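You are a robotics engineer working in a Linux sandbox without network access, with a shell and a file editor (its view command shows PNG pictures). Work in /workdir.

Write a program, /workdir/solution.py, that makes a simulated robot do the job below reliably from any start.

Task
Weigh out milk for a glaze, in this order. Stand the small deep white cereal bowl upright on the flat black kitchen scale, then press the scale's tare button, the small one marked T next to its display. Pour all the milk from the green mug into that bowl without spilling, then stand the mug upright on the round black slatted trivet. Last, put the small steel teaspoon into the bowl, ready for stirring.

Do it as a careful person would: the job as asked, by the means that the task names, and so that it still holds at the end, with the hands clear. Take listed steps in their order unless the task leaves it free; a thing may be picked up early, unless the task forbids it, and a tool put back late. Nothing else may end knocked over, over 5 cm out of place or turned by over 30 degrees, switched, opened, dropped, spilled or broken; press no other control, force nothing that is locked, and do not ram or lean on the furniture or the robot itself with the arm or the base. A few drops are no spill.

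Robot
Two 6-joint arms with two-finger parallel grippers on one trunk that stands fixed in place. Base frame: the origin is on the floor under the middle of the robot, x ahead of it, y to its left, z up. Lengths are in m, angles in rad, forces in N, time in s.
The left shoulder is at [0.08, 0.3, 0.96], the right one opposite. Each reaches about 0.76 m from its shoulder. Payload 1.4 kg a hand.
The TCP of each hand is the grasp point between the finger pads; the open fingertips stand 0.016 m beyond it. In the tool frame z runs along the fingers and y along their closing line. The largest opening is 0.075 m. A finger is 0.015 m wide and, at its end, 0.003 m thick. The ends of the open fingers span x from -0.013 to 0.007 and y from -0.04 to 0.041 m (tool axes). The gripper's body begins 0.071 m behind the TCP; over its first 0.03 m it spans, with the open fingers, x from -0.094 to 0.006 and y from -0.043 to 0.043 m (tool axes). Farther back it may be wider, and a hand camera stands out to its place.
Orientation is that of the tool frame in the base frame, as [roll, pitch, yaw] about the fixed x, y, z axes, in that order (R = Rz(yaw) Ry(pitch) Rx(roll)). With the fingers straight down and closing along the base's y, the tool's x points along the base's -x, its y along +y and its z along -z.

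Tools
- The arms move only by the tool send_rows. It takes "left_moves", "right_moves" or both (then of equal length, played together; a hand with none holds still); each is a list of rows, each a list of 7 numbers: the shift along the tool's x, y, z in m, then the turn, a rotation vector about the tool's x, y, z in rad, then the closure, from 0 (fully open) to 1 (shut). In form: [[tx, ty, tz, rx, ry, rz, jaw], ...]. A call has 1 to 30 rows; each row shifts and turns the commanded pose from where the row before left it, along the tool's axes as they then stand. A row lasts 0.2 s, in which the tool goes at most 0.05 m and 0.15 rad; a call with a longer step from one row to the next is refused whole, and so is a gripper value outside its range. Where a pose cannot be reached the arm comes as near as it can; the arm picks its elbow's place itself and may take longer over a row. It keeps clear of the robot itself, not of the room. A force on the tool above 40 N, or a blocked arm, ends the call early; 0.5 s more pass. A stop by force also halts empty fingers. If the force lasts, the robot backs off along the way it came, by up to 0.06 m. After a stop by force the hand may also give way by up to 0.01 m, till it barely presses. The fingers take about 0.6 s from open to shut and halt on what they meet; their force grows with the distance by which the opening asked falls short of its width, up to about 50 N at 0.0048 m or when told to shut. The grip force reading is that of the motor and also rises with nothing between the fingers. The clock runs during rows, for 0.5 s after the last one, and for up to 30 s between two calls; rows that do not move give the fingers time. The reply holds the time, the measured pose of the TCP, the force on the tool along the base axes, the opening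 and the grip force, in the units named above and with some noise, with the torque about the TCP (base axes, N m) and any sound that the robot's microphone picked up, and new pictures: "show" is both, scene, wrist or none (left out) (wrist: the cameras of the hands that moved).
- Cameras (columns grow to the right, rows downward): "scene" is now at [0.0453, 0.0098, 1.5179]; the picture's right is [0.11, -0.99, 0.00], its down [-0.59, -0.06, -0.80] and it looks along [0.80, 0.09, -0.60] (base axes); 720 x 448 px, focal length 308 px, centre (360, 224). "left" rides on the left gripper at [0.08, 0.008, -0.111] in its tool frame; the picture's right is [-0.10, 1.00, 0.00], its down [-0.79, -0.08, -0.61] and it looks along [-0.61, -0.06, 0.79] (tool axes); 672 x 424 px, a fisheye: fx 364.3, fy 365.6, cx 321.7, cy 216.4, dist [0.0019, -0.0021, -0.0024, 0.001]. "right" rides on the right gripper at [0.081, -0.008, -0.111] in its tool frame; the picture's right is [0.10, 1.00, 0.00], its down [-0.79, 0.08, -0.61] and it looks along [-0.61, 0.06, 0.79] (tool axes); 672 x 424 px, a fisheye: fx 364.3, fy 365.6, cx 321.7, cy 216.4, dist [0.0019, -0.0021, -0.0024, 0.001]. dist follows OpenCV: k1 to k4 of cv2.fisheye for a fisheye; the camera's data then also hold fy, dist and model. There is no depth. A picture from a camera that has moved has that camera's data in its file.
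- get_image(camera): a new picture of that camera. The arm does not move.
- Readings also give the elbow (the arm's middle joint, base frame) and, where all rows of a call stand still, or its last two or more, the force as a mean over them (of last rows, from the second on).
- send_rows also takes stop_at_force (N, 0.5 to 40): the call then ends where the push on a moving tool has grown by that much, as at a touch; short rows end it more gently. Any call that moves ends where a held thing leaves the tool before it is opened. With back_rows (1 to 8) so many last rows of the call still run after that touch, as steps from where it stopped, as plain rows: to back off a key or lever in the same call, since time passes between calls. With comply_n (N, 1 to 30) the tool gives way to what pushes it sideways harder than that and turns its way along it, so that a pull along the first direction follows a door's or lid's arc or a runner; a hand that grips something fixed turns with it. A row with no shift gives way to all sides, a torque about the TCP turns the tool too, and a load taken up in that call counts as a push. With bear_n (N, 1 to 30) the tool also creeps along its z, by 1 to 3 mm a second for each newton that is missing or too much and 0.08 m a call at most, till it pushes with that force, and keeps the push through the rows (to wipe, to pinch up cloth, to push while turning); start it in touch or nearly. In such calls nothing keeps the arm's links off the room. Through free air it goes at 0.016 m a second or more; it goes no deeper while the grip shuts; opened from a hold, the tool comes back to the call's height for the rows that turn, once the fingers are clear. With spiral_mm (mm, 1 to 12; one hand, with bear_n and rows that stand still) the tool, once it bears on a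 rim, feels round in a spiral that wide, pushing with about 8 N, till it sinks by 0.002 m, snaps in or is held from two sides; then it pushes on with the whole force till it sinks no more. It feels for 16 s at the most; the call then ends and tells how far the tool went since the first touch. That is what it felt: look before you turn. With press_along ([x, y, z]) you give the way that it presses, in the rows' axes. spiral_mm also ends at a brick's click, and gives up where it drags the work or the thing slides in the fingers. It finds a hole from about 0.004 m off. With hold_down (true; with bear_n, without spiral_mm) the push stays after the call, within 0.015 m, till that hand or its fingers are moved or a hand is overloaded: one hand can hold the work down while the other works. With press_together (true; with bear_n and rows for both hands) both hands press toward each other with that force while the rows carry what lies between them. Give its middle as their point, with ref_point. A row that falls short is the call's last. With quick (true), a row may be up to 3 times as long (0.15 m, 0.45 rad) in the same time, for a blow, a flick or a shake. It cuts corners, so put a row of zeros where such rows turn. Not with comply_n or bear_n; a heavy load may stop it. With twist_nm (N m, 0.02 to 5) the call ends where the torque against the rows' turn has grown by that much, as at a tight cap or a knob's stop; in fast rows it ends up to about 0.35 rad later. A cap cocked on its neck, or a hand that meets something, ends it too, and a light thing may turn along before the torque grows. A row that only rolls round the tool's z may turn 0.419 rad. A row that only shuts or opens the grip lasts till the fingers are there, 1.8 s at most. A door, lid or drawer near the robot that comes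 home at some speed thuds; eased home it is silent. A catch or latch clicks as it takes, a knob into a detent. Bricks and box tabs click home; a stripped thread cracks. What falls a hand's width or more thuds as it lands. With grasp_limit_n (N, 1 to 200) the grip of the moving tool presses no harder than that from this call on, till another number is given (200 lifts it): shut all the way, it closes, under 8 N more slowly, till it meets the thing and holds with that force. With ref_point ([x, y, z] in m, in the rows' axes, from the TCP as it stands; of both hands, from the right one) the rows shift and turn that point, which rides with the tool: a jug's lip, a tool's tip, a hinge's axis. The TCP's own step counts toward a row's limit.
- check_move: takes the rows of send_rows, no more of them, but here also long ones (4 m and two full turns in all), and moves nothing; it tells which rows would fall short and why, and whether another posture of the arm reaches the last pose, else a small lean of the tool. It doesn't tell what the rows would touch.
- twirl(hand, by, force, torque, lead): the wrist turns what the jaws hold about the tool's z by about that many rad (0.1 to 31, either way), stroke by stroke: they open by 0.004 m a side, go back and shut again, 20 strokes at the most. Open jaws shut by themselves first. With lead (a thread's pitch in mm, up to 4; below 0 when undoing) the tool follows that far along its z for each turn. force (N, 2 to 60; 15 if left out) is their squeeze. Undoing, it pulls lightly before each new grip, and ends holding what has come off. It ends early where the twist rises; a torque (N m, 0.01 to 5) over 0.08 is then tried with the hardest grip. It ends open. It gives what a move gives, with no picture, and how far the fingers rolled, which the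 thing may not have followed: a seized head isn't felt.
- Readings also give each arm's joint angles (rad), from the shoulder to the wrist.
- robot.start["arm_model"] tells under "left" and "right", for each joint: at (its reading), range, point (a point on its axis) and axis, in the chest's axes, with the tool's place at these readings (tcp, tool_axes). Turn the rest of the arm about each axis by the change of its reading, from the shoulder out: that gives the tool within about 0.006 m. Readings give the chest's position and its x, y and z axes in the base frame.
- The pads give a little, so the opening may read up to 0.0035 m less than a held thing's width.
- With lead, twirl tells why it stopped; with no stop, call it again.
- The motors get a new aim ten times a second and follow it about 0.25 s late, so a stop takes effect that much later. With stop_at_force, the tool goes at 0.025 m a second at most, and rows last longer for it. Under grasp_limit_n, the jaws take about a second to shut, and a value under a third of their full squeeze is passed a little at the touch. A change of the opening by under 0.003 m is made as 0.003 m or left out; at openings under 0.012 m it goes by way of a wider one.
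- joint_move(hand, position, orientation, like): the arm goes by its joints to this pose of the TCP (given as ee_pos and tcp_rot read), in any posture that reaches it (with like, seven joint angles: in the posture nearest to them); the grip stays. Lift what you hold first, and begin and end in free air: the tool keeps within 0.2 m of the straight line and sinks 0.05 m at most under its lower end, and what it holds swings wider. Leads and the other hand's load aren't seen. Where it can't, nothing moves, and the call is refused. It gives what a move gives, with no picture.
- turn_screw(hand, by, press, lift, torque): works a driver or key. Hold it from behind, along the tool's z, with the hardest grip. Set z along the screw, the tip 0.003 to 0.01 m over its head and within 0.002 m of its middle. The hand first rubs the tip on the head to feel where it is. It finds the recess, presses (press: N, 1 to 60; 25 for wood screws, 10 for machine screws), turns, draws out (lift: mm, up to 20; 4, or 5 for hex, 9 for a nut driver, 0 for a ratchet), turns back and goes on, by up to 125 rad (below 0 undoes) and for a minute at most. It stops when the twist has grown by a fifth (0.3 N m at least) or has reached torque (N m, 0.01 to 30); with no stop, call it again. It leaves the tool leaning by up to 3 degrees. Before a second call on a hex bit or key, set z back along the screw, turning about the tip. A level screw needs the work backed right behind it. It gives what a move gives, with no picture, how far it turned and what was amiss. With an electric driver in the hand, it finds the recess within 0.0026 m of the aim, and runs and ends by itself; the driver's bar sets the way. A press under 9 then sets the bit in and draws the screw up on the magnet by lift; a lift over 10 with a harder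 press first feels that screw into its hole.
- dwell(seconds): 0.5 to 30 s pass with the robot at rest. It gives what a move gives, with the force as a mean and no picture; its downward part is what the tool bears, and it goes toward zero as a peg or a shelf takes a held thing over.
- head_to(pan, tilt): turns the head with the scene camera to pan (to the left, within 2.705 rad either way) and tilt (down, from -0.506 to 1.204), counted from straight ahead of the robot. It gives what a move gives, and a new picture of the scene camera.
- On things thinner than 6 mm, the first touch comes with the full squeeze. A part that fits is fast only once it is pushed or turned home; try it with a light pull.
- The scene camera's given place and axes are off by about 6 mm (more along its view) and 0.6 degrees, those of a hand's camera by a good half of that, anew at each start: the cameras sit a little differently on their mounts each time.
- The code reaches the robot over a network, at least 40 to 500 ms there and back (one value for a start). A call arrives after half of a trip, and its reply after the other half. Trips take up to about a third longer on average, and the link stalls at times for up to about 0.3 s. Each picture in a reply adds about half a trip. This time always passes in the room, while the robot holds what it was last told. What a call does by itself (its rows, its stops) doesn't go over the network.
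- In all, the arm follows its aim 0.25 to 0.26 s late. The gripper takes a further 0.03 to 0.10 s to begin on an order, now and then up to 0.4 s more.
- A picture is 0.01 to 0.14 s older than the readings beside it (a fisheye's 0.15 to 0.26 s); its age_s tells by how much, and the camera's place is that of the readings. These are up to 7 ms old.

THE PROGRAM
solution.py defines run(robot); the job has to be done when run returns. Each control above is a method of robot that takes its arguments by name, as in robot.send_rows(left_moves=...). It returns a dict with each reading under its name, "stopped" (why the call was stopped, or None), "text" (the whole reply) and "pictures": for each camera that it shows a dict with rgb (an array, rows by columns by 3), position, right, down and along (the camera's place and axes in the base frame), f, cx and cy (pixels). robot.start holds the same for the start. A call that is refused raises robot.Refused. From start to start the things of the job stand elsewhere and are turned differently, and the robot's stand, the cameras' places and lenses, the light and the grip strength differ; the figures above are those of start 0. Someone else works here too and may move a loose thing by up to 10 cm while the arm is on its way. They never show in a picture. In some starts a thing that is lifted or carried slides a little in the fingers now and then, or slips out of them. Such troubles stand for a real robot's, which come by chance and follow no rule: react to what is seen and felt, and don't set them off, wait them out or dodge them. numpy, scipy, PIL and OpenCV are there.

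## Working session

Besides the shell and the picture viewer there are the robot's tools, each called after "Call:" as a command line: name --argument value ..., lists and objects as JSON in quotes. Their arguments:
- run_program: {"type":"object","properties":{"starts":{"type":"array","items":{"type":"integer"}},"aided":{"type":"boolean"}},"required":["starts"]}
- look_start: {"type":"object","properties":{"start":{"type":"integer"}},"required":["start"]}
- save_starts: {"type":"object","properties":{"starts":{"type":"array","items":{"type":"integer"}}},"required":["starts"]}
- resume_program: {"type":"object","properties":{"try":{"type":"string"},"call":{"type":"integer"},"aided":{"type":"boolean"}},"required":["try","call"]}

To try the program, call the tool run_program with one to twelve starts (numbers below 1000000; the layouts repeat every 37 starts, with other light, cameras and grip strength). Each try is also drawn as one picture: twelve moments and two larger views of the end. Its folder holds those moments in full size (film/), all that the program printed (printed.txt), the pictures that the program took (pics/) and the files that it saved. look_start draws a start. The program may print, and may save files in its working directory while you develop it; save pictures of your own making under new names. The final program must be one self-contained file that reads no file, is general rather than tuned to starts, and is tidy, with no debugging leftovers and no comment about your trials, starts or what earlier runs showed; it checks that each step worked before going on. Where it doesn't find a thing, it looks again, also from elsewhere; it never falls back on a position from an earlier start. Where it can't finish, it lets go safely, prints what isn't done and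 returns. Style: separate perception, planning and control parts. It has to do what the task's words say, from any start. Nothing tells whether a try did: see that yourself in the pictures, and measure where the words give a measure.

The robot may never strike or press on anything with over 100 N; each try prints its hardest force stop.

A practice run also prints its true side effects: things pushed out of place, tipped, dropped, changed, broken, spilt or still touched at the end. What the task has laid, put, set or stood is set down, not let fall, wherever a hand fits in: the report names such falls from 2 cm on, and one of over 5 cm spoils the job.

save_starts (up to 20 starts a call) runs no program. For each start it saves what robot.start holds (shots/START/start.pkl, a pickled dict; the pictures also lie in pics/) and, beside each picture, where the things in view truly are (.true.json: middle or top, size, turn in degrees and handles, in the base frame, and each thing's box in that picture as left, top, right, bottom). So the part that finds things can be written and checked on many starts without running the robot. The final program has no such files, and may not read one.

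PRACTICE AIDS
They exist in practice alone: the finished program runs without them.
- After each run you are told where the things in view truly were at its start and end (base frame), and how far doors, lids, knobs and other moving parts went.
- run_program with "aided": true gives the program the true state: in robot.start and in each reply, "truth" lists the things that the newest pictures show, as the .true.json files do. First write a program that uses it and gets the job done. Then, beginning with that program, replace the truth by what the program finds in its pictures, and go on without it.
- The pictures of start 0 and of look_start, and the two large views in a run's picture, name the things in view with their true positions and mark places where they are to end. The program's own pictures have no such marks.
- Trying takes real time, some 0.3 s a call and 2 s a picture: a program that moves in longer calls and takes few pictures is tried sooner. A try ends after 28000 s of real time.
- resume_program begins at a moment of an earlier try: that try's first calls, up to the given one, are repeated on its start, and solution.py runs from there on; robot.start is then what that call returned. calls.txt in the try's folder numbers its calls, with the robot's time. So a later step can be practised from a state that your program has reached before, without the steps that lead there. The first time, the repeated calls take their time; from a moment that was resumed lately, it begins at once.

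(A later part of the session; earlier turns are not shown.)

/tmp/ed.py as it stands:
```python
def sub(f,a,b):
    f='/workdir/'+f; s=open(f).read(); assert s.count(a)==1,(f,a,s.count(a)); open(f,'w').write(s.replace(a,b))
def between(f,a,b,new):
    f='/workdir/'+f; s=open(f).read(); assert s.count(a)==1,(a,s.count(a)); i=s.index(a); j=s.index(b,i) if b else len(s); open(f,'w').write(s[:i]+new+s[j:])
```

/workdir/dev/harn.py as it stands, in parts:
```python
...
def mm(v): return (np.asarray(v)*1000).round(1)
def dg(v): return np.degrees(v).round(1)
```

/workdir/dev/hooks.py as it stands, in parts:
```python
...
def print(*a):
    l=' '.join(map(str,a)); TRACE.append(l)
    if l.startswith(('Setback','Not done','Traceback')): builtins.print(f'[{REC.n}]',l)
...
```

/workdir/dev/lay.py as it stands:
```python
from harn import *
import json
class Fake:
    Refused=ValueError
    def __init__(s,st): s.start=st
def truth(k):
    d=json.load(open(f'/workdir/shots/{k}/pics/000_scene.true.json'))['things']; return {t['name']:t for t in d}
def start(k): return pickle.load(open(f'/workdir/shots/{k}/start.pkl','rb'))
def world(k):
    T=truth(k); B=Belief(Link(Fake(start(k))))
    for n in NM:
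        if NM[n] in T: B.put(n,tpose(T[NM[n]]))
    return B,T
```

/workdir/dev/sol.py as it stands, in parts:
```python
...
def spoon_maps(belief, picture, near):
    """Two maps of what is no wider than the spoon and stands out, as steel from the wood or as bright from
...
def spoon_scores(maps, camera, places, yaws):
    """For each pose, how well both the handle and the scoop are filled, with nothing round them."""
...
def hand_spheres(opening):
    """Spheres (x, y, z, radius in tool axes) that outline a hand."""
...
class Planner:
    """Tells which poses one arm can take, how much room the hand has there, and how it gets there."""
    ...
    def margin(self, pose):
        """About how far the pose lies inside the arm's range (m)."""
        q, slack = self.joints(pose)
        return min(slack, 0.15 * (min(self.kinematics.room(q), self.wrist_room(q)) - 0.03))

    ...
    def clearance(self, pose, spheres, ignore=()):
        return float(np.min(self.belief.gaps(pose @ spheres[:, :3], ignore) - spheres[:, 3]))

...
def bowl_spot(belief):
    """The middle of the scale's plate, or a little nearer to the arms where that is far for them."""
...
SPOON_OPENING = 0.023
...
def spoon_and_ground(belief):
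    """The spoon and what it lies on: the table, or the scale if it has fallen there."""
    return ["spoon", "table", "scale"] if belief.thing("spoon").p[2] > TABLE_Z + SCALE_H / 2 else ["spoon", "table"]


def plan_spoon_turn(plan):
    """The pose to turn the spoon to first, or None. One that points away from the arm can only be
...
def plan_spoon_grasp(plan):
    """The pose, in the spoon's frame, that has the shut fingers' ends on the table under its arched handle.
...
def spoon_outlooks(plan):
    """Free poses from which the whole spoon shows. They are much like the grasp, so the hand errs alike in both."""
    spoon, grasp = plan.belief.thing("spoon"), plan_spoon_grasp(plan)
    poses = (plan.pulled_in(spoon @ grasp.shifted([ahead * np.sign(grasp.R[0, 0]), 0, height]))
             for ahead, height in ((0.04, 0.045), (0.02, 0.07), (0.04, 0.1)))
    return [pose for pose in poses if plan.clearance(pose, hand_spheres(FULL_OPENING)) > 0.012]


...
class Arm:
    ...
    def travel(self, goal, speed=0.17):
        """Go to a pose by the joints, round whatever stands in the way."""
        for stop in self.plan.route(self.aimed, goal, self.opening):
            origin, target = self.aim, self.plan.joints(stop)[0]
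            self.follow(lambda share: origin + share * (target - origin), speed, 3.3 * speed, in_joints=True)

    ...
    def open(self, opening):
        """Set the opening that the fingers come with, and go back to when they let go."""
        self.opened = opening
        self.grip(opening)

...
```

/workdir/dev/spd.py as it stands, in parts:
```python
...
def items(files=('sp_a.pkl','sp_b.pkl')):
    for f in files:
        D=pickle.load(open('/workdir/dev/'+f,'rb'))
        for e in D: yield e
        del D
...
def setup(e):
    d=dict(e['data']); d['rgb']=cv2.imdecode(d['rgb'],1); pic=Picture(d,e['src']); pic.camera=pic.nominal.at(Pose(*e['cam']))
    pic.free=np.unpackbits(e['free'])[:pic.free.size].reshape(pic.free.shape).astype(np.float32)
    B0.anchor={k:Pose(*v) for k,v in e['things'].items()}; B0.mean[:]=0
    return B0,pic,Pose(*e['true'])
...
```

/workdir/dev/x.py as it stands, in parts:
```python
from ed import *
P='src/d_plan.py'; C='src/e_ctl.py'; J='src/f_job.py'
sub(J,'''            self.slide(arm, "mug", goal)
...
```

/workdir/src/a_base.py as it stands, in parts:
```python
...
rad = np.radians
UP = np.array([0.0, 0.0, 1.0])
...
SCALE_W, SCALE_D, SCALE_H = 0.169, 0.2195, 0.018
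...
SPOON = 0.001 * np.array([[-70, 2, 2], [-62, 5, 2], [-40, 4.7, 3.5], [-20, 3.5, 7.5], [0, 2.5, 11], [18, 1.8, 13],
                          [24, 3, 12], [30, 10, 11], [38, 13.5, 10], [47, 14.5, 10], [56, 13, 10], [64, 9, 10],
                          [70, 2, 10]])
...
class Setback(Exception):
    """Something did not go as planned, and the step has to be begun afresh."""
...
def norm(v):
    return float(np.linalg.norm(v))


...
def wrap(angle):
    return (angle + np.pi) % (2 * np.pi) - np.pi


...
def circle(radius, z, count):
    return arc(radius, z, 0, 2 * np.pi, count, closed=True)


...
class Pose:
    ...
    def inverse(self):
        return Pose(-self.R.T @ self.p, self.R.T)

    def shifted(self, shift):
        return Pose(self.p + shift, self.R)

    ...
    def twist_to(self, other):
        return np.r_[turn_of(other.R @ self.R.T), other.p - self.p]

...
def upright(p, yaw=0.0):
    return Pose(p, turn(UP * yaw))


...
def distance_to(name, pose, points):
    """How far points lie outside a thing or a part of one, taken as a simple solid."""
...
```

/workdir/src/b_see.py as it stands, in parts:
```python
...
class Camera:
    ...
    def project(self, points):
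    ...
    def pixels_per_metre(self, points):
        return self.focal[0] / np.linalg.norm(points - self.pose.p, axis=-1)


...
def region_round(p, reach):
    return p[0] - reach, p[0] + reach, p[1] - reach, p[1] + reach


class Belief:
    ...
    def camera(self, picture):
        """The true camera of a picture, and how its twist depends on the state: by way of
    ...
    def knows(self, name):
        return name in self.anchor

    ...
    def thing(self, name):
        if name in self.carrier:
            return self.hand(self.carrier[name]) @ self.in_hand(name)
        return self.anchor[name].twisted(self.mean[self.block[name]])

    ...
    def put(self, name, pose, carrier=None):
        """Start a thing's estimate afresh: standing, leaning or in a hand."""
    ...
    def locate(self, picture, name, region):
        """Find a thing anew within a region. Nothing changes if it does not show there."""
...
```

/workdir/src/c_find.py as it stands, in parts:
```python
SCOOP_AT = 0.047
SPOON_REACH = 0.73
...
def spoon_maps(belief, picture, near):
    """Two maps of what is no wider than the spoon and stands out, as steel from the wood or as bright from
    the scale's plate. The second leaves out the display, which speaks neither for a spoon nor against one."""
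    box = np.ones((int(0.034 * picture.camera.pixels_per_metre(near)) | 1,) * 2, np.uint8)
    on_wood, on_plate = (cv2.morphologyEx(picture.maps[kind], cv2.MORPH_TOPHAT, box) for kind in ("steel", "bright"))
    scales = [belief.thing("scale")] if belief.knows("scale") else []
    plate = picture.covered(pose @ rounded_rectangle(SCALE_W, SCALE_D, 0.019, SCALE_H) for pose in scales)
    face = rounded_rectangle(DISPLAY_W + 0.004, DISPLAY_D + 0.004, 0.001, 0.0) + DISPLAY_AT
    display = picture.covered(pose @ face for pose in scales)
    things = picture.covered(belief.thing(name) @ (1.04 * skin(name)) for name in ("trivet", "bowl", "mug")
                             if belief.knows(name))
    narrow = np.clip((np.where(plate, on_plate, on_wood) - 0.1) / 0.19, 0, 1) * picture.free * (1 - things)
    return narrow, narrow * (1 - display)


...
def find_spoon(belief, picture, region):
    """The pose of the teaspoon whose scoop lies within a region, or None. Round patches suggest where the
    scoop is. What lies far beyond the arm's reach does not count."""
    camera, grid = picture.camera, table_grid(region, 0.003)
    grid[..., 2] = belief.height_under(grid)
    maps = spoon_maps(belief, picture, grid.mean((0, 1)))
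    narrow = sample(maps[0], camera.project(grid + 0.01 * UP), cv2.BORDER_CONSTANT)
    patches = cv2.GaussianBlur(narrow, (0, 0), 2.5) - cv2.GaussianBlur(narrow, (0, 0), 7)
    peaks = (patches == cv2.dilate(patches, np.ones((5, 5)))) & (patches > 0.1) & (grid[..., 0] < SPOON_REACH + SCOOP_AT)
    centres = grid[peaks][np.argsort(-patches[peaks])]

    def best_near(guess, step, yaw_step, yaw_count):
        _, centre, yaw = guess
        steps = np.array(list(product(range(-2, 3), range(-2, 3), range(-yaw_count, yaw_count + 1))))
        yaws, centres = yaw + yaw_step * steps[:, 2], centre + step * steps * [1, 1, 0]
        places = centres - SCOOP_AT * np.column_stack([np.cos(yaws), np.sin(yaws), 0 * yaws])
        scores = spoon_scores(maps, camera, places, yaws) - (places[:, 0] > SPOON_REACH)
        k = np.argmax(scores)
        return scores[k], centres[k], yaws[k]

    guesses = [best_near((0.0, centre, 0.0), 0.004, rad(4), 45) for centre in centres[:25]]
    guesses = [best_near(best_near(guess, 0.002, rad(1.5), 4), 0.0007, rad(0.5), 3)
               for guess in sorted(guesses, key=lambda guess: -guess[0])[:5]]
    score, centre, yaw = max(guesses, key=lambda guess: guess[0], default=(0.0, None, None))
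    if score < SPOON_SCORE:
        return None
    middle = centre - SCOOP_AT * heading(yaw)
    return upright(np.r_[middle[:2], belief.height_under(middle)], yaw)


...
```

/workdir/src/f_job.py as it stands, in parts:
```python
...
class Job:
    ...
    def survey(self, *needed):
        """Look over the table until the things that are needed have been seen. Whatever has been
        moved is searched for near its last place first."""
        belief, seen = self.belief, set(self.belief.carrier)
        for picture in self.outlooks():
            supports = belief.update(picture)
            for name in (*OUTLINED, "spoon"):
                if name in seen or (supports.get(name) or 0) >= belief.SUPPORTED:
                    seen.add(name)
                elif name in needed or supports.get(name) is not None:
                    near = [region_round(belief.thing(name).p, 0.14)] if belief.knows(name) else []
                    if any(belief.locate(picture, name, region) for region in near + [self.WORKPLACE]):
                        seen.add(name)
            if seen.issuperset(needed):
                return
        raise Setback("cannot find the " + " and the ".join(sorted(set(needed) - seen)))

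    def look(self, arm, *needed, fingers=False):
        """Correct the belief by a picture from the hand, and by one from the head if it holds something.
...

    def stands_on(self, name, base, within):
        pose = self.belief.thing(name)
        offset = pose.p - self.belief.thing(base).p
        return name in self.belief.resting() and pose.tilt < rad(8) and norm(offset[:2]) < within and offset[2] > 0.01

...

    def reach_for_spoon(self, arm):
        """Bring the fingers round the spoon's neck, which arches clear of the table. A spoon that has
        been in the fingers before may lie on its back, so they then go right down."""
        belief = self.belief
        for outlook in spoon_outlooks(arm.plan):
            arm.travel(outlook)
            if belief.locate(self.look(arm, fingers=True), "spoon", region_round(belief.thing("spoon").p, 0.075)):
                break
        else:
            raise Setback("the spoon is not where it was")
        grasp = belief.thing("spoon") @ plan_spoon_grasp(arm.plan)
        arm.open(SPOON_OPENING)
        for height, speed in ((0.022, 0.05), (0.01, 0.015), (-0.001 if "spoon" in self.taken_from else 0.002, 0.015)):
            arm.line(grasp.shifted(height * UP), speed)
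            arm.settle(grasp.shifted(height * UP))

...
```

```bash
cd /workdir; cat dev/t_sd5.py dev/spd.py; cat dev/hooks.py; cat dev/t_plan.py; cat dev/ed.py
```

```text
from spd import *
from collections import Counter
rng=np.random.default_rng(0); C=Counter(); S={}; E={}; t0=time.time()
for n,e in enumerate(items(sys.argv[2:])):
    k=kind(e)
    if k!='close' and n%int(sys.argv[1]): continue
    B,pic,T=setup(e)
    if e['run']=='052_start205':
        B.put('trivet',upright([.571,-.224,.88]))
        if k!='scene': T=upright([.5122,.1897,.88],rad(-96))
    if T.p[2]>.89: k+='S'
    p=find_spoon(B,pic,Job.WORKPLACE if 'scene' in k else region_round(T.p,.16))
    r='none' if p is None else 'far' if norm((p.p-T.p)[:2])>.04 else 'flip' if abs(wrap(p.yaw-T.yaw))>1.5 else 'ok' if norm((p.p-T.p)[:2])<.015 and abs(wrap(p.yaw-T.yaw))<.12 else 'off'
    C[k,r]+=1
    if r=='ok': S.setdefault(k,[]).append(spoon_scores(spoon_maps(B,pic,p.p),pic.camera,p.p[None],np.array([p.yaw]))[0]); E.setdefault(k,[]).append([*(T.inverse()@p.p)[:2]*1e3,dg(wrap(p.yaw-T.yaw))])
    elif k!='hand': print(k,e['run'],e['i'],r,e['tilt'],p and (mm(p.p),dg(p.yaw)),mm(T.p),dg(T.yaw))
print(sorted(C.items())); print({k:np.percentile(v,[0,5,50,95]).round(2) for k,v in S.items()}); print({k:(np.mean(v,0).round(1),np.std(v,0).round(1)) for k,v in E.items()},time.time()-t0)
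from lay import *
import sys,time
def items(files=('sp_a.pkl','sp_b.pkl')):
    for f in files:
        D=pickle.load(open('/workdir/dev/'+f,'rb'))
        for e in D: yield e
        del D
B0=world(0)[0]
def setup(e):
    d=dict(e['data']); d['rgb']=cv2.imdecode(d['rgb'],1); pic=Picture(d,e['src']); pic.camera=pic.nominal.at(Pose(*e['cam']))
    pic.free=np.unpackbits(e['free'])[:pic.free.size].reshape(pic.free.shape).astype(np.float32)
    B0.anchor={k:Pose(*v) for k,v in e['things'].items()}; B0.mean[:]=0
    return B0,pic,Pose(*e['true'])
def kind(e):
    if e['src']=='scene': return 'scene'
    T=Pose(*e['true'])
    return 'close' if e['src']=='left' and norm((e['hand']-T.p)[:2])<.075 and e['hand'][2]<1.0 else 'hand'
def region(e,T,rng): return Job.WORKPLACE if e['src']=='scene' else region_round(T.p+np.r_[rng.uniform(-.01,.01,2),0],.075)


# ---------------- development hooks ----------------
import pickle, time, functools, traceback, os
NM={'scale':'kitchen scale','bowl':'cereal bowl','mug':'mug','trivet':'trivet','spoon':'teaspoon'}
import builtins
TRACE=[]
def print(*a):
    l=' '.join(map(str,a)); TRACE.append(l)
    if l.startswith(('Setback','Not done','Traceback')): builtins.print(f'[{REC.n}]',l)
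def tpose(t):
    a=rad(t['yaw']); c=np.array([*t['centre'][:2],t['foot_top_z'][0]])
    return upright(c-(0.019*heading(a) if t['name']=='mug' else 0),a)
def mm(v): return (np.asarray(v)*1000).round(1).tolist()
def dg(v): return np.degrees(v).round(1).tolist()
def pack(r):
    r=dict(r); r['pictures']={c:{**p,'rgb':cv2.imencode('.png',p['rgb'])[1]} for c,p in r.get('pictures',{}).items()}; return r
class Rec:
    def __init__(s,robot,base=0): s._r=robot; s.base=base; s.start=robot.start; s.Refused=robot.Refused; s.log=[('start',{},pack(robot.start))]; s.truth={t['name']:t for t in robot.start.get('truth') or []}; s.fresh=s.truth; s.t=0
    @property
    def n(s): return s.base+len(s.log)-1
    def __getattr__(s,n):
        def f(**k):
            try: r=getattr(s._r,n)(**k)
            except s.Refused as e:
                s.log.append(('refused',k,{'text':str(e)})); raise
            s.log.append((n,k,pack(r))); s.fresh={t['name']:t for t in r.get('truth') or []}; s.truth.update(s.fresh); s.t=r.get('t',s.t)
            for l in r['text'].split('\n'):
                if not l.startswith(('t:','left_','right_','chest','head','left joints','right joints')) and n not in('get_image','head_to'): print(f'      #{s.n}>',l[:160])
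            return r
        return f
    def save(s): pickle.dump(s.log,open('log.pkl','wb'))
REC=None; DEPTH=[0]; OVER=True
def say(*a): print(f'[{REC.n:3d} {REC.t:5.0f}]'+' '*DEPTH[0],*a)
def show(v):
    if isinstance(v,Arm): return v.side
    if isinstance(v,Pose): return f'{mm(v.p)}'
    if callable(v): return 'f'
    if isinstance(v,np.ndarray): return str(v.round(3).tolist())
    return str(v)
def trace(cls,name,after=None):
    f=getattr(cls,name)
    @functools.wraps(f)
    def g(self,*a,**k):
        say(name,*map(show,a)); DEPTH[0]+=1
        try:
            r=f(self,*a,**k)
            if after: say('->',after(self,r,*a))
            return r
        finally: DEPTH[0]-=1
    setattr(cls,name,g)
def errs(B):
    o=[]
    for n in NM:
        t=REC.fresh.get(NM[n])
        if B.knows(n) and t:
            P=B.thing(n)
            if n in B.carrier:
                c=P@{'bowl':[0,0,.034],'mug':[.019,0,.0475],'spoon':[0,0,.007]}[n]; o.append(f'{n}* {mm(c-t["centre"])} tilt {dg(P.tilt)}')
            else:
                T=tpose(t); o.append(f'{n} {mm((P.p-T.p)[:2])}'+(f' {dg(wrap(P.yaw-T.yaw))}' if n in('scale','mug','spoon') else ''))
    return ' '.join(o)
def overlay(B,pic):
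    if not OVER: return
    im=pic.rgb[...,::-1].astype(np.uint8).copy(); im[pic.free<.5]=im[pic.free<.5]//4*3
    pts=[]
    for n in OUTLINED:
        if B.knows(n): pts+=[o.seen(pic.camera,P)[0] for o,P in B.curves(pic,n)]
    if B.knows('spoon'): pts.append(pic.camera.project(B.thing('spoon')@(SPOON*[1,0,1])))
    if B.knows('mug'): pts.append(pic.camera.project(B.thing('mug')@MUG_HANDLE))
    if pic.source!='scene': pts+=[o.seen(pic.camera,P)[0][::2] for o,P in B.curves(pic,'fingers')]
    for u in np.vstack(pts) if pts else []: cv2.circle(im,tuple(np.round(np.clip(u,-1e4,1e4)).astype(int).tolist()),1,(0,0,255),-1)
    cv2.putText(im,f'{REC.n} {pic.source}',(5,18),0,.6,(255,255,0),2)
    cv2.imwrite(f'ov_{REC.n:03d}.jpg',im,[1,90])
_update=Belief.update
def update(self,pic):
    h=self.hand(pic.source) if pic.source!='scene' else None
    s=_update(self,pic); overlay(self,pic)
    say(pic.source,{k:round(float(v),2) for k,v in s.items() if v is not None},*(['hand',mm(self.hand(pic.source).p-h.p),dg(norm(h.twist_to(self.hand(pic.source))[:3]))] if h else []),'|',errs(self))
    return s
Belief.update=update
_locate=Belief.locate
def locate(self,pic,name,region):
    r=_locate(self,pic,name,region); overlay(self,pic)
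    x=''
    if r: P=self.thing(name); x=f'{mm(P.p)} {dg(P.yaw)} '+('%.2f'%(spoon_scores(spoon_maps(self,pic,P.p),pic.camera,P.p[None],np.array([P.yaw]))[0] if name=='spoon' else self.support(pic,name)))
    say('locate',name,r,x,'|',errs(self) if r else ''); return r
Belief.locate=locate
def spy(name,fmt):
    f=globals()[name]
    def g(*a,**k):
        t0=time.process_time(); r=f(*a,**k); x=fmt(r,*a)
        if x is not None: say(name,x,'(%.1fs)'%(time.process_time()-t0))
        return r
    globals()[name]=g
pit=lambda P:dg(np.arcsin(-P.R[2,2]))
spy('steel_in_bowl',lambda r,*a:str(r))
spy('display_width',lambda r,*a:str(r))
spy('handle_yaw',lambda r,v:f'{r and dg(r)} max {v.max():.1f} at {dg(HANDLE_YAWS[np.argmax(v)])}')
spy('plan_bowl_grasp',lambda r,*a:f'pitch {pit(r)}')
spy('plan_press',lambda r,*a:f'{r[0]} pitch {pit(r[1])}')
spy('plan_mug_turn',lambda r,p,*a:f'pitch {pit(r[0])} at {mm(r[0].p)} turn {dg(wrap(r[1].yaw-p.belief.thing("mug").yaw))} move {mm(r[1].p-p.belief.thing("mug").p)}')
spy('plan_set_down',lambda r,p,n,s:f'pitch {pit(r)} lean {dg((r@p.belief.in_hand(n)).tilt)} slide {mm(p.belief.slide(n))}')
spy('plan_spoon_grasp',lambda r,p:f'pitch {pit(r)} near finger up {dg(np.arcsin((lambda y:-np.sign(y[0])*y[2])((p.belief.thing("spoon")@r).R[:,1])))} lean {dg(np.arcsin(r.R[2,0]))}')
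spy('plan_spoon_rest',lambda r,p:f'pitch {pit(r)} slope {dg(np.arcsin(-(r@p.belief.in_hand("spoon")).R[2,0]))}')
for n in ['survey','view','find_handle','set_down','withdraw','slide','take_mug','take_spoon','recover','put_all_back','put_all_down']: trace(Job,n)
trace(Job,'reach_for',lambda s,r,arm,name,grasp,o:f'pitch {pit(grasp)} off {mm((s.belief.thing(name)@grasp).inverse()@arm.pose.p)} {dg(norm(arm.pose.twist_to(s.belief.thing(name)@grasp)[:3]))}')
_lift=Job.lift
def lift(self,arm,name,w,**k):
    if name=='spoon':
        P=self.belief.thing('spoon'); t=REC.truth.get('teaspoon')
        say('tip in spoon frame',mm(P.inverse()@(arm.pose@[0.002,0,0.0175])),'force',self.link.reply['left_wrist_force'],t and t['tilt'])
    _lift(self,arm,name,w,**k)
    t=REC.truth.get(NM[name]); say('true',t and (t['tilt'],t['foot_top_z'][0]))
Job.lift=lift
trace(Job,'lift',lambda s,r,arm,*a:f'opening {mm(arm.opening)} weight {arm.weight:.1f}')
_follow=Arm.follow
def follow(self,*a,**k):
    _follow(self,*a,**k); e=self.aimed.twist_to(self.pose)
    if norm(e[3:])>.008: say('lag',self.side,mm(e[3:]),dg(read_joints(self.link.reply,self.side)-self.aim),'lead',dg(self.lead+self.bias))
Arm.follow=follow
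_grip=Arm.grip
def grip(self,o,force=200):
    _grip(self,o,force)
    if o<.07 and abs(self.opening-o)>.002: say('grip',mm(o),'->',mm(self.opening))
Arm.grip=grip
STEPS=['begin','stand_bowl','press_tare','pour_milk','stand_mug','lay_spoon']
def checkpoint(self,n):
    B=self.belief
    st=dict(mean=B.mean,cov=B.cov,anchor={k:(v.p,v.R) for k,v in B.anchor.items()},carrier=B.carrier,last=B.last_joints,reply={k:v for k,v in self.link.reply.items() if k!='pictures'},
        job={k:v for k,v in self.__dict__.items() if isinstance(v,(int,float,bool,str))},taken={k:(v.p,v.R) for k,v in self.taken_from.items()},
        arms=[{k:((v.p,v.R) if isinstance(v,Pose) else v) for k,v in a.__dict__.items() if k not in('link','belief','plan','kinematics')} for a in self.arms])
    pickle.dump(st,open(f'ck_{REC.n:03d}_{n}.pkl','wb')); say('=====',n); self.step_name=n
for n in STEPS:
    def mk(n):
        f=getattr(Job,n)
        def g(self):
            checkpoint(self,n); return f(self)
        setattr(Job,n,g)
    mk(n)
_take_mug=Job.take_mug
def take_mug(self):
    _take_mug(self); checkpoint(self,self.step_name)
Job.take_mug=take_mug
_Pour=Pour.__init__
def pinit(self,*a):
    t0=time.process_time(); _Pour(self,*a); say('Pour margin',mm(self.margin),'short',self.short,'lip',dg(self.lip),'ways',dg(self.ways),'(%.1fs)'%(time.process_time()-t0))
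Pour.__init__=pinit
RESUME=None; UNTIL=None
#CONFIG
class Until(Exception): pass
def run(robot):
    global REC
    t0=time.process_time()
    if RESUME:
        st=pickle.load(open(RESUME,'rb')); nm=os.path.basename(RESUME)[:-4].split('_',2); REC=Rec(robot,int(nm[1])); REC.start={**st['reply'],**robot.start}
        job=Job(REC); B=job.belief; B.mean,B.cov,B.carrier,B.last_joints=st['mean'],st['cov'],st['carrier'],st['last']; B.anchor={k:Pose(*v) for k,v in st['anchor'].items()}
        job.__dict__.update(st['job']); job.taken_from={k:Pose(*v) for k,v in st['taken'].items()}
        for a,d in zip(job.arms,st['arms']): a.__dict__.update({k:(Pose(*v) if k=='command' else v) for k,v in d.items()})
        for n in STEPS[:STEPS.index(nm[2])]: setattr(job,n,lambda:None)
    else:
        REC=Rec(robot); job=Job(REC)
    if UNTIL:
        for n in STEPS[STEPS.index(UNTIL)+1:]: setattr(job,n,lambda:None)
    try: job.do()
    except Exception: print(traceback.format_exc())
    finally: REC.save()
    say('cpu %.0f'%(time.process_time()-t0)); open('trace.txt','w').write('\n'.join(TRACE)+'\n'); builtins.print(TRACE[-1])
from lay import *
import sys,time
for k in map(int,sys.argv[1:]) if sys.argv[1:] else range(37):
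    B,T=world(k); L,R=Planner('left',B),Planner('right',B); t0=time.time(); o=[k]
    try:
        spot=bowl_spot(B); g=plan_bowl_grasp(L,spot); o+=['bowl pitch',int(np.degrees(np.arcsin(-g.R[2,2])))]
        B.put('bowl',upright(spot)); p=plan_press([L,R]); o+=[p[0],int(1e3*[L,R][p[0]=='right'].clearance(B.thing('scale')@p[1],hand_spheres(0),['scale','table']))]
        pos=[Pour(R,tool_at(np.array([.058,0,.052]),np.pi,rad(a)).inverse()) for a in (10,27,35)]; o+=['r',round(R.kinematics.distance(spot),3),*[f'{mm(po.margin):.0f}/{po.short*1e3:.0f}/{dg(po.lip):.0f}' for po in pos]]
        for i in range(6):
            m=B.thing('mug'); g=plan_handle_grasp(R,m)
            if g: o+=['HANDLE',int(round(np.degrees(wrap(azimuth(g.R[:,2])-np.pi)))),int(round(np.degrees(np.arcsin(-g.R[2,2]))))]; break
            pin,goal=plan_mug_turn(R); o+=['T(%d/%d,%d,%d)'%(round(np.degrees(np.arcsin(-pin.R[2,2]))),round(1000*(pin@[.003,0,.017])@heading(azimuth(pin.R[:,2]))),round(np.degrees(wrap(goal.yaw-m.yaw))),1000*norm(goal.p-m.p))]; B.put('mug',goal)
        B.put('mug',B.thing('trivet').shifted(.018*UP))
        g=plan_spoon_grasp(L); o+=['sp',dg(g.R[2,1])]
        B.forget('spoon'); B.anchor['spoon']=g.inverse(); B.carrier['spoon']='left'
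        r=B.thing('bowl')@plan_spoon_rest(L); s=r@g.inverse(); o+=['slope',dg(np.arcsin(-s.R[2,0]))]
    except Setback as e: o+=['FAIL',str(e)]
    print(*o,'%.0fs'%(time.time()-t0),flush=True)
def sub(f,a,b):
    f='/workdir/'+f; s=open(f).read(); assert s.count(a)==1,(f,a,s.count(a)); open(f,'w').write(s.replace(a,b))
def between(f,a,b,new):
    f='/workdir/'+f; s=open(f).read(); assert s.count(a)==1,(a,s.count(a)); i=s.index(a); j=s.index(b,i) if b else len(s); open(f,'w').write(s[:i]+new+s[j:])
```

```bash
cd /workdir; ls runs | tail -30; tail -40 runs/052_start207/calls.txt; cat runs/052_start207/printed.txt; ls runs/052_start207/pics | tail -30
```

```text
046_start65
046_start66
047_start47
047_start49
047_start57
047_start62
048_start44
048_start49
048_start62
048_start68
048_start70
048_start71
048_start72
048_start74
049_start44
050_start72
051_start108
051_start56
051_start62
051_start82
052_start200
052_start201
052_start202
052_start203
052_start204
052_start205
052_start206
052_start207
052_start208
052_start209
323 660.9 s dwell
324 661.3 s get_image
325 663.4 s send_rows
326 664.9 s dwell
327 665.3 s get_image
328 667.4 s send_rows
329 670.4 s send_rows
330 674.3 s send_rows
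331 675.4 s joint_move
332 676.7 s send_rows
333 678.1 s head_to
334 683.4 s send_rows
335 684.8 s dwell
336 685.2 s get_image
337 692.0 s send_rows
338 693.5 s dwell
339 694.0 s get_image
340 698.2 s send_rows
341 699.3 s joint_move
342 700.6 s head_to
343 706.6 s send_rows
344 708.1 s dwell
345 708.5 s get_image
346 710.9 s send_rows
347 713.2 s send_rows
348 714.7 s send_rows
349 716.5 s send_rows
350 718.0 s send_rows
351 719.5 s send_rows
352 721.0 s send_rows
353 722.9 s send_rows
354 724.4 s send_rows
355 725.9 s send_rows
356 727.5 s send_rows
357 730.5 s send_rows
358 734.8 s send_rows
359 735.9 s joint_move
360 737.7 s send_rows
361 739.1 s head_to
362 740.7 s head_to
Setback: send_rows was stopped: stopped in row 11 (left hand): the held thing left the tool; the commanded pose is now the measured one.
Setback: the spoon is not where it was.
Setback: the spoon is not where it was.
Setback: the spoon is not where it was.
Setback: the spoon is not where it was.
Setback: the spoon is not where it was.
Setback: the spoon is not where it was.
Setback: the spoon is not in the fingers.
Not done: put the teaspoon into the bowl.
340_left.json
340_left.png
346_scene.json
346_scene.png
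349_left.json
349_left.png
352_left.json
352_left.png
355_scene.json
355_scene.png
358_left.json
358_left.png
361_left.json
361_left.png
364_left.json
364_left.png
370_scene.json
370_scene.png
373_left.json
373_left.png
376_left.json
376_left.png
379_scene.json
379_scene.png
382_left.json
382_left.png
399_scene.json
399_scene.png
400_scene.json
400_scene.png
```

```bash
cd /workdir/dev; python - <<'P'
from ed import *
sub('src/c_find.py','''    the scale's plate. The second leaves out the display, which speaks neither for a spoon nor against one."""''','''    the scale's plate. The bright display counts little for a spoon in the first, and not against one in the second."""''')
sub('src/c_find.py','return narrow, narrow * (1 - display)','return narrow * (1 - 0.6 * display), narrow * (1 - display)')
P
bash mk.sh; export OMP_NUM_THREADS=1; (timeout 550 python t_sd5.py 1 sp_c.pkl sp_a.pkl > /tmp/a.txt &  timeout 550 python t_sd5.py 1 sp_b.pkl > /tmp/b.txt; wait); cat /tmp/a.txt /tmp/b.txt
```

```text
sceneS 052_start207 223 none 0 None [567.  10. 898.] 119.0
sceneS 052_start207 233 none 0 None [567.  10. 898.] 119.0
closeS 052_start207 239 none 0 None [567.  10. 898.] 119.0
sceneS 052_start207 249 none 0 None [567.  10. 898.] 119.0
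sceneS 052_start207 258 none 0 None [567.  10. 898.] 119.0
closeS 052_start207 267 none 0 None [567.  10. 898.] 119.0
sceneS 052_start207 274 none 0 None [567.  10. 898.] 119.0
sceneS 052_start207 283 none 0 None [567.  10. 898.] 119.0
scene 039_start15 61 none 176 None [599. 225. 877.] 63.0
scene 039_start15 68 none 176 None [599. 225. 877.] 63.0
scene 039_start15 69 none 176 None [599. 225. 877.] 63.0
scene 039_start15 70 none 176 None [599. 225. 877.] 63.0
scene 040_start17 5 none 0 None [554. 403. 880.] -92.0
scene 041_start10 18 off 0 (array([487.8, 191.3, 880. ]), np.float64(91.0)) [498. 180. 880.] 90.0
scene 041_start36 51 none 176 None [756. 233. 877.] 169.0
scene 041_start36 58 none 176 None [756. 233. 877.] 169.0
scene 041_start36 66 none 176 None [756. 233. 877.] 169.0
scene 041_start36 73 none 176 None [756. 233. 877.] 169.0
scene 041_start36 81 none 176 None [756. 233. 877.] 169.0
scene 041_start36 82 none 176 None [756. 233. 877.] 169.0
scene 043_start43 34 off 0 (array([562. , 206.4, 880. ]), np.float64(94.0)) [555. 220. 880.] 95.0
scene 043_start43 51 off 0 (array([564. , 206.4, 880. ]), np.float64(94.5)) [555. 220. 880.] 95.0
[(('close', 'ok'), 48), (('closeS', 'none'), 2), (('hand', 'far'), 11), (('hand', 'none'), 47), (('hand', 'off'), 6), (('hand', 'ok'), 66), (('scene', 'none'), 11), (('scene', 'off'), 3), (('scene', 'ok'), 310), (('sceneS', 'none'), 6)]
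{'close': array([0.6 , 0.67, 0.83, 0.96]), 'scene': array([0.51, 0.57, 0.9 , 0.98]), 'hand': array([0.5 , 0.53, 0.77, 0.9 ])}
{'close': (array([ 0.6,  0.3, -0.1]), array([4.9, 3.6, 0.9])), 'scene': (array([ 1.5,  0.3, -0.1]), array([4. , 4.4, 1.1])), 'hand': (array([ 0.4, -0.7, -0.5]), array([6. , 4.3, 1.5]))} 143.14486646652222
scene 046_start57 120 none 0 None [512. 322. 880.] -98.0
scene 046_start57 121 none 0 None [512. 322. 880.] -98.0
scene 050_start72 21 none 13 None [545. 268. 877.] 1.0
[(('close', 'ok'), 29), (('hand', 'far'), 18), (('hand', 'none'), 36), (('hand', 'off'), 8), (('hand', 'ok'), 111), (('scene', 'none'), 3), (('scene', 'ok'), 373)]
{'scene': array([0.58, 0.65, 0.9 , 0.98]), 'hand': array([0.52, 0.55, 0.76, 0.92]), 'close': array([0.68, 0.68, 0.8 , 0.95])}
{'scene': (array([ 0.6, -1. ,  0.2]), array([3.5, 3.7, 1. ])), 'hand': (array([ 1.1, -0.9, -0.5]), array([6. , 4. , 1.9])), 'close': (array([-0.2, -1.8, -0.2]), array([3. , 2.6, 0.8]))} 156.36028599739075
```

```bash
cd /workdir/dev; cat > t_sd6.py <<'P'
from spd import *
out=[]
for e in items(['sp_c.pkl']):
    if e['run']!='052_start207' or e['i'] not in (223,239,267): continue
    B,pic,T=setup(e); m=spoon_maps(B,pic,T.p)
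    u=pic.camera.project(T.p).astype(int); r=int(.11*pic.camera.pixels_per_metre(T.p))
    def crop(im): 
        im=cv2.copyMakeBorder(im,r,r,r,r,0); return cv2.resize(im[u[1]:u[1]+2*r,u[0]:u[0]+2*r],(420,420),interpolation=cv2.INTER_CUBIC)
    im=pic.rgb[...,::-1].astype(np.uint8).copy(); im2=im.copy()
    for p in pic.camera.project(T@(SPOON*[1,0,1])): cv2.circle(im2,tuple(p.astype(int).tolist()),0,(0,0,255),-1)
    out.append(np.hstack([crop(im2),crop(cv2.cvtColor((m[0]*255).astype(np.uint8),8))]))
    print(e['i'],spoon_scores(m,pic.camera,T.p[None],np.array([T.yaw])))
cv2.imwrite('/tmp/m.png',np.vstack(out))
P
python t_sd6.py
```

```text
223 [0.18839729]
239 [-0.0690955]
267 [-0.07679517]
```

View /tmp/m.png

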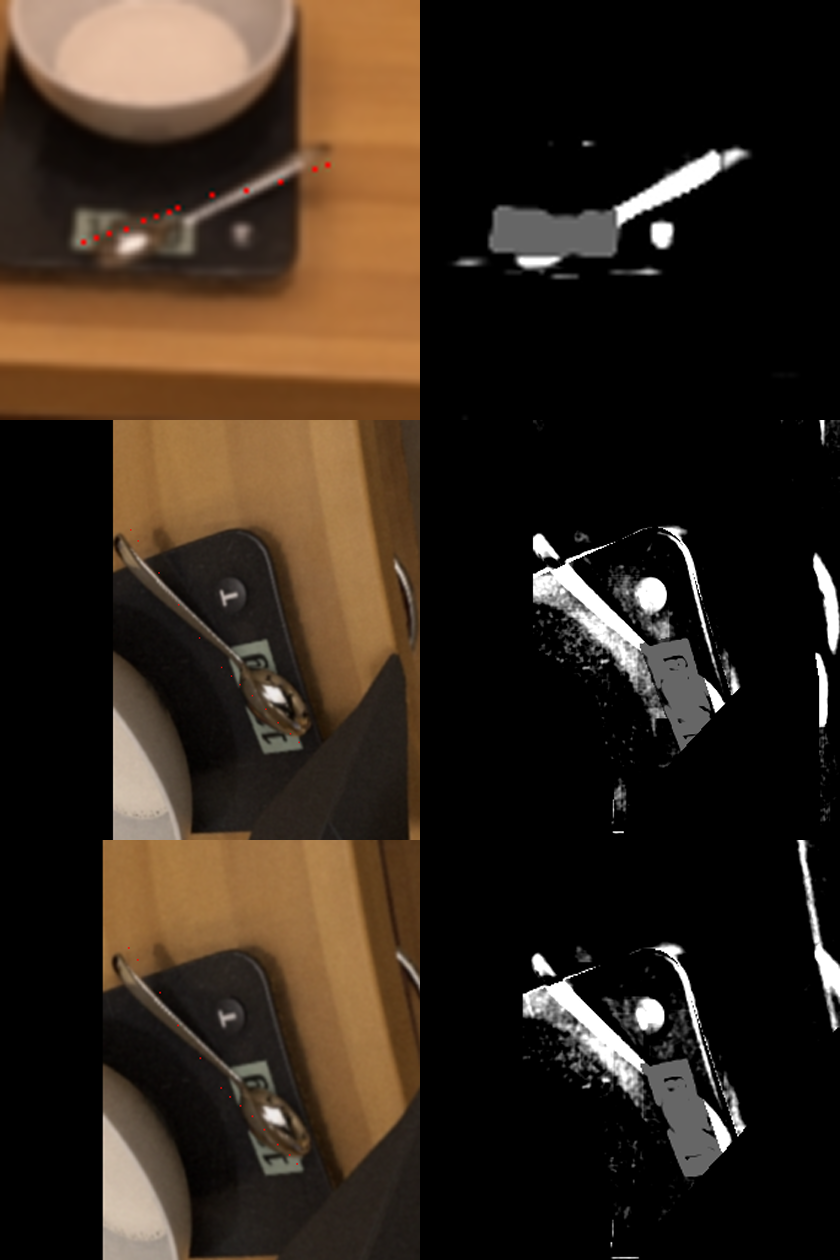

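```bash
cd /workdir/dev; python - <<'P'
from ed import *
sub('src/c_find.py','''    the scale's plate. The bright display counts little for a spoon in the first, and not against one in the second."""''','''    the scale's plate. The second leaves out the display, which does not speak against a spoon."""''')
sub('src/c_find.py','return narrow * (1 - 0.6 * display), narrow * (1 - display)','return narrow, narrow * (1 - display)')
sub('src/c_find.py','np.where(plate, on_plate, on_wood)','np.where(plate, 0.45 * on_plate, on_wood)')
P
bash mk.sh; python t_sd6.py; cat > t_sd7.py <<'P'
from spd import *
import spd,lay
# best score of a candidate on the plate
S=[]
for n,e in enumerate(items(sys.argv[1:])):
    if e['src']!='scene' and e['run']!='052_start207': continue
    B,pic,T=setup(e)
    if not B.knows('scale'): continue
    find_spoon.__globals__['SPOON_SCORE']=0.0
    p=find_spoon(B,pic,region_round(B.thing('scale').p,.12))
    if p is None or norm((p.p-T.p)[:2])<.03 and T.p[2]<.89: continue
    s=spoon_scores(spoon_maps(B,pic,p.p),pic.camera,p.p[None],np.array([p.yaw]))[0]
    if T.p[2]>.89: print('true',e['src'],e['i'],round(s,2),mm(p.p),dg(p.yaw))
    else:
        S.append(s)
        if s>.45: print('false',e['run'],e['i'],round(s,2),mm(B.thing('scale').inverse()@p.p),dg(wrap(p.yaw-B.thing('scale').yaw)))
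print(len(S),np.percentile(S,[50,90,99,100]).round(2))
P
export OMP_NUM_THREADS=1; (timeout 550 python t_sd7.py sp_c.pkl sp_a.pkl > /tmp/a.txt &  timeout 550 python t_sd7.py sp_b.pkl > /tmp/b.txt; wait); cat /tmp/a.txt /tmp/b.txt
```

```text
223 [0.26108745]
239 [0.08018464]
267 [0.028382]
true scene 223 0.58 [568.1   2.  898. ] 133.0
true scene 233 0.57 [568.   2. 898.] 133.0
true left 239 0.71 [571.1  -1.  898. ] 130.0
true scene 249 0.57 [568.    2.1 898. ] 133.0
true scene 258 0.58 [568.4   1.9 898. ] 133.0
true left 267 0.64 [5.708e+02 3.000e-01 8.980e+02] 132.0
true scene 274 0.58 [568.6   2.1 898. ] 133.0
true scene 283 0.57 [568.8   2.3 898. ] 133.5
false 043_start46 26 0.47 [ 24.3 -37.5  18.1] 63.9
false 045_start47 75 0.45 [ 23.4 -87.3  18.3] -174.8
323 [0.41 0.44 0.45 0.47]
false 046_start59 28 0.5 [ 29.  -30.8  18.1] 62.1
false 051_start108 137 0.45 [ 23.4 -87.2  18.2] -174.5
376 [0.4  0.43 0.45 0.5 ]
```

```bash
cd /workdir/dev; python - <<'P'
from ed import *
between('src/f_job.py','    def reach_for_spoon(self, arm):','        arm.open(SPOON_OPENING)\n','''    def reach_for_spoon(self, arm):
        """Bring the fingers round the spoon's neck, which arches clear of the table. A spoon that has
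        been in the fingers before may lie on its back, so they then go right down."""
        self.sight_spoon(arm)
        grasp = self.belief.thing("spoon") @ plan_spoon_grasp(arm.plan)
''')
sub('src/f_job.py','''    def stands_on(self, name, base, within):''','''    def sight_spoon(self, arm):
        """Find the spoon from close by. Where it turns out to lie elsewhere, go there and look again."""
        belief = self.belief

        def shows_from(outlook):
            arm.travel(outlook)
            return belief.locate(self.look(arm, fingers=True), "spoon", region_round(belief.thing("spoon").p, 0.16))

        for _ in range(3):
            expected = belief.thing("spoon")
            if not any(map(shows_from, spoon_outlooks(arm.plan))):
                break
            if norm(belief.thing("spoon").p - expected.p) < 0.02 and np.cos(belief.thing("spoon").yaw - expected.yaw) > 0.98:
                return
        raise Setback("the spoon is not where it was")

    def stands_on(self, name, base, within):''')
sub('src/f_job.py','''            if norm(belief.thing("spoon").p - expected.p) < 0.02 and np.cos(belief.thing("spoon").yaw - expected.yaw) > 0.98:
''','''            change = expected.twist_to(belief.thing("spoon"))
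            if norm(change[3:]) < 0.02 and norm(change[:3]) < rad(10):
''')
sub('src/f_job.py','region_round(belief.thing(name).p, 0.14)] if','region_round(belief.thing(name).p, 0.16)] if')
P
bash mk.sh; awk 'length>120{print FILENAME": "FNR}' ../src/*.py; cat lay.py; cat t_drop.py
```

```text
../src/c_find.py: 51
from harn import *
import json
class Fake:
    Refused=ValueError
    def __init__(s,st): s.start=st
def truth(k):
    d=json.load(open(f'/workdir/shots/{k}/pics/000_scene.true.json'))['things']; return {t['name']:t for t in d}
def start(k): return pickle.load(open(f'/workdir/shots/{k}/start.pkl','rb'))
def world(k):
    T=truth(k); B=Belief(Link(Fake(start(k))))
    for n in NM:
        if NM[n] in T: B.put(n,tpose(T[NM[n]]))
    return B,T
import glob,pickle,sys,numpy as np
for d in sorted(sum([glob.glob(f'/workdir/runs/{p}_*') for p in sys.argv[1:]],[])):
    try: L=pickle.load(open(d+'/log.pkl','rb'))
    except Exception: continue
    # last release of the spoon: left closure 1-0.02/0.075
    idx=[i for i,(n,k,r) in enumerate(L) if n=='send_rows' and k.get('left_moves') and abs(k['left_moves'][0][6]-(1-.02/.075))<1e-6 and 'grasp_limit_n' in k]
    if not idx: continue
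    i=idx[-1]
    def tr(j,name): return next((t for t in L[j][2].get('truth') or [] if t['name']==name),None)
    j=next((j for j in range(i-1,0,-1) if tr(j,'teaspoon')),None); k=next((j for j in range(i+1,len(L)) if tr(j,'teaspoon')),None)
    if j is None or k is None: continue
    hz=lambda a:next(L[b][2]['left_ee_pos'] for b in range(a,-1,-1) if 'left_ee_pos' in L[b][2])
    dp=np.array(hz(i-1))-hz(j); a,b=tr(j,'teaspoon'),tr(k,'teaspoon'); bw=tr(k,'cereal bowl')
    print(d[14:],'tilt',a['tilt'],'->',b['tilt'],'dz %.1f'%(dp[2]*1e3),'low %.1f'%((a['foot_top_z'][0]+dp[2]-bw['foot_top_z'][0])*1e3),'-> %.1f'%((b['foot_top_z'][0]-bw['foot_top_z'][0])*1e3),'drop %.1f'%((a['centre'][2]+dp[2]-b['centre'][2])*1e3),'off',((np.array(a['centre'])+dp-bw['centre'])[:2]*1e3).round())
```

```bash
cd /workdir/dev; python - <<'P'
from ed import *
sub('src/c_find.py','''    peaks = (patches == cv2.dilate(patches, np.ones((5, 5)))) & (patches > 0.1) & (grid[..., 0] < SPOON_REACH + SCOOP_AT)
''','''    in_reach = grid[..., 0] < SPOON_REACH + SCOOP_AT
    peaks = in_reach & (patches > 0.1) & (patches == cv2.dilate(patches, np.ones((5, 5))))
''')
P
bash mk.sh; cat > t_ons.py <<'P'
from lay import *
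import sys,time
def stage(k):
    B,T=world(k); B.put('bowl',upright(bowl_spot(B))); B.put('mug',B.thing('trivet').shifted(.018*UP)); return B
B=stage(22); L=Planner('left',B); B.put('spoon',upright([.569,.001,.898],rad(132)))
print(mm(B.thing('scale').p),dg(B.thing('scale').yaw),plan_spoon_turn(L))
g=plan_spoon_grasp(L); P=B.thing('spoon')@g
print(dg(np.arcsin(-P.R[2,2])),L.clearance(P,hand_spheres(SPOON_OPENING),spoon_and_ground(B)),L.margin(P),len(spoon_outlooks(L)))
rng=np.random.default_rng(0); from collections import Counter; C=Counter()
for k in range(0,37,2):
    B=stage(k); L=Planner('left',B); n=0
    while n<3:
        S=B.thing('scale')@upright([rng.uniform(-.08,.08),rng.uniform(-.105,0),SCALE_H],rng.uniform(-np.pi,np.pi))
        pts=S@(SPOON*[1,0,1])
        if distance_to('bowl',B.thing('bowl'),pts).min()<.005: continue
        n+=1; B.put('spoon',S); t0=time.time()
        under=np.linalg.norm((pts-B.thing('bowl').p)[:,:2],axis=1).min()
        try: g=plan_spoon_grasp(L); r='ok%d'%len(spoon_outlooks(L))+('T' if plan_spoon_turn(L) else '')
        except Setback as e: r=str(e)
        print(k,mm(B.thing('scale').inverse()@S.p),dg(S.yaw),mm(under),r,'%.1fs'%(time.time()-t0)); C[r]+=1
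print(C)
P
OMP_NUM_THREADS=1 python t_ons.py
```

```text
[636.  50. 880.] -90.0 NoneTraceback (most recent call last):
  File "/workdir/dev/t_ons.py", line 7, in <module>
    g=plan_spoon_grasp(L); P=B.thing('spoon')@g
  File "/workdir/dev/sol.py", line 1337, in plan_spoon_grasp
    return first_fitting(grasps, lambda grasp: min(room(pose @ grasp) for pose in filter(None, (spoon, turned))),
                         0.006, "take the spoon")
  File "/workdir/dev/sol.py", line 1053, in first_fitting
    raise Setback(f"there is no way to {what}")
sol.Setback: there is no way to take the spoon
```

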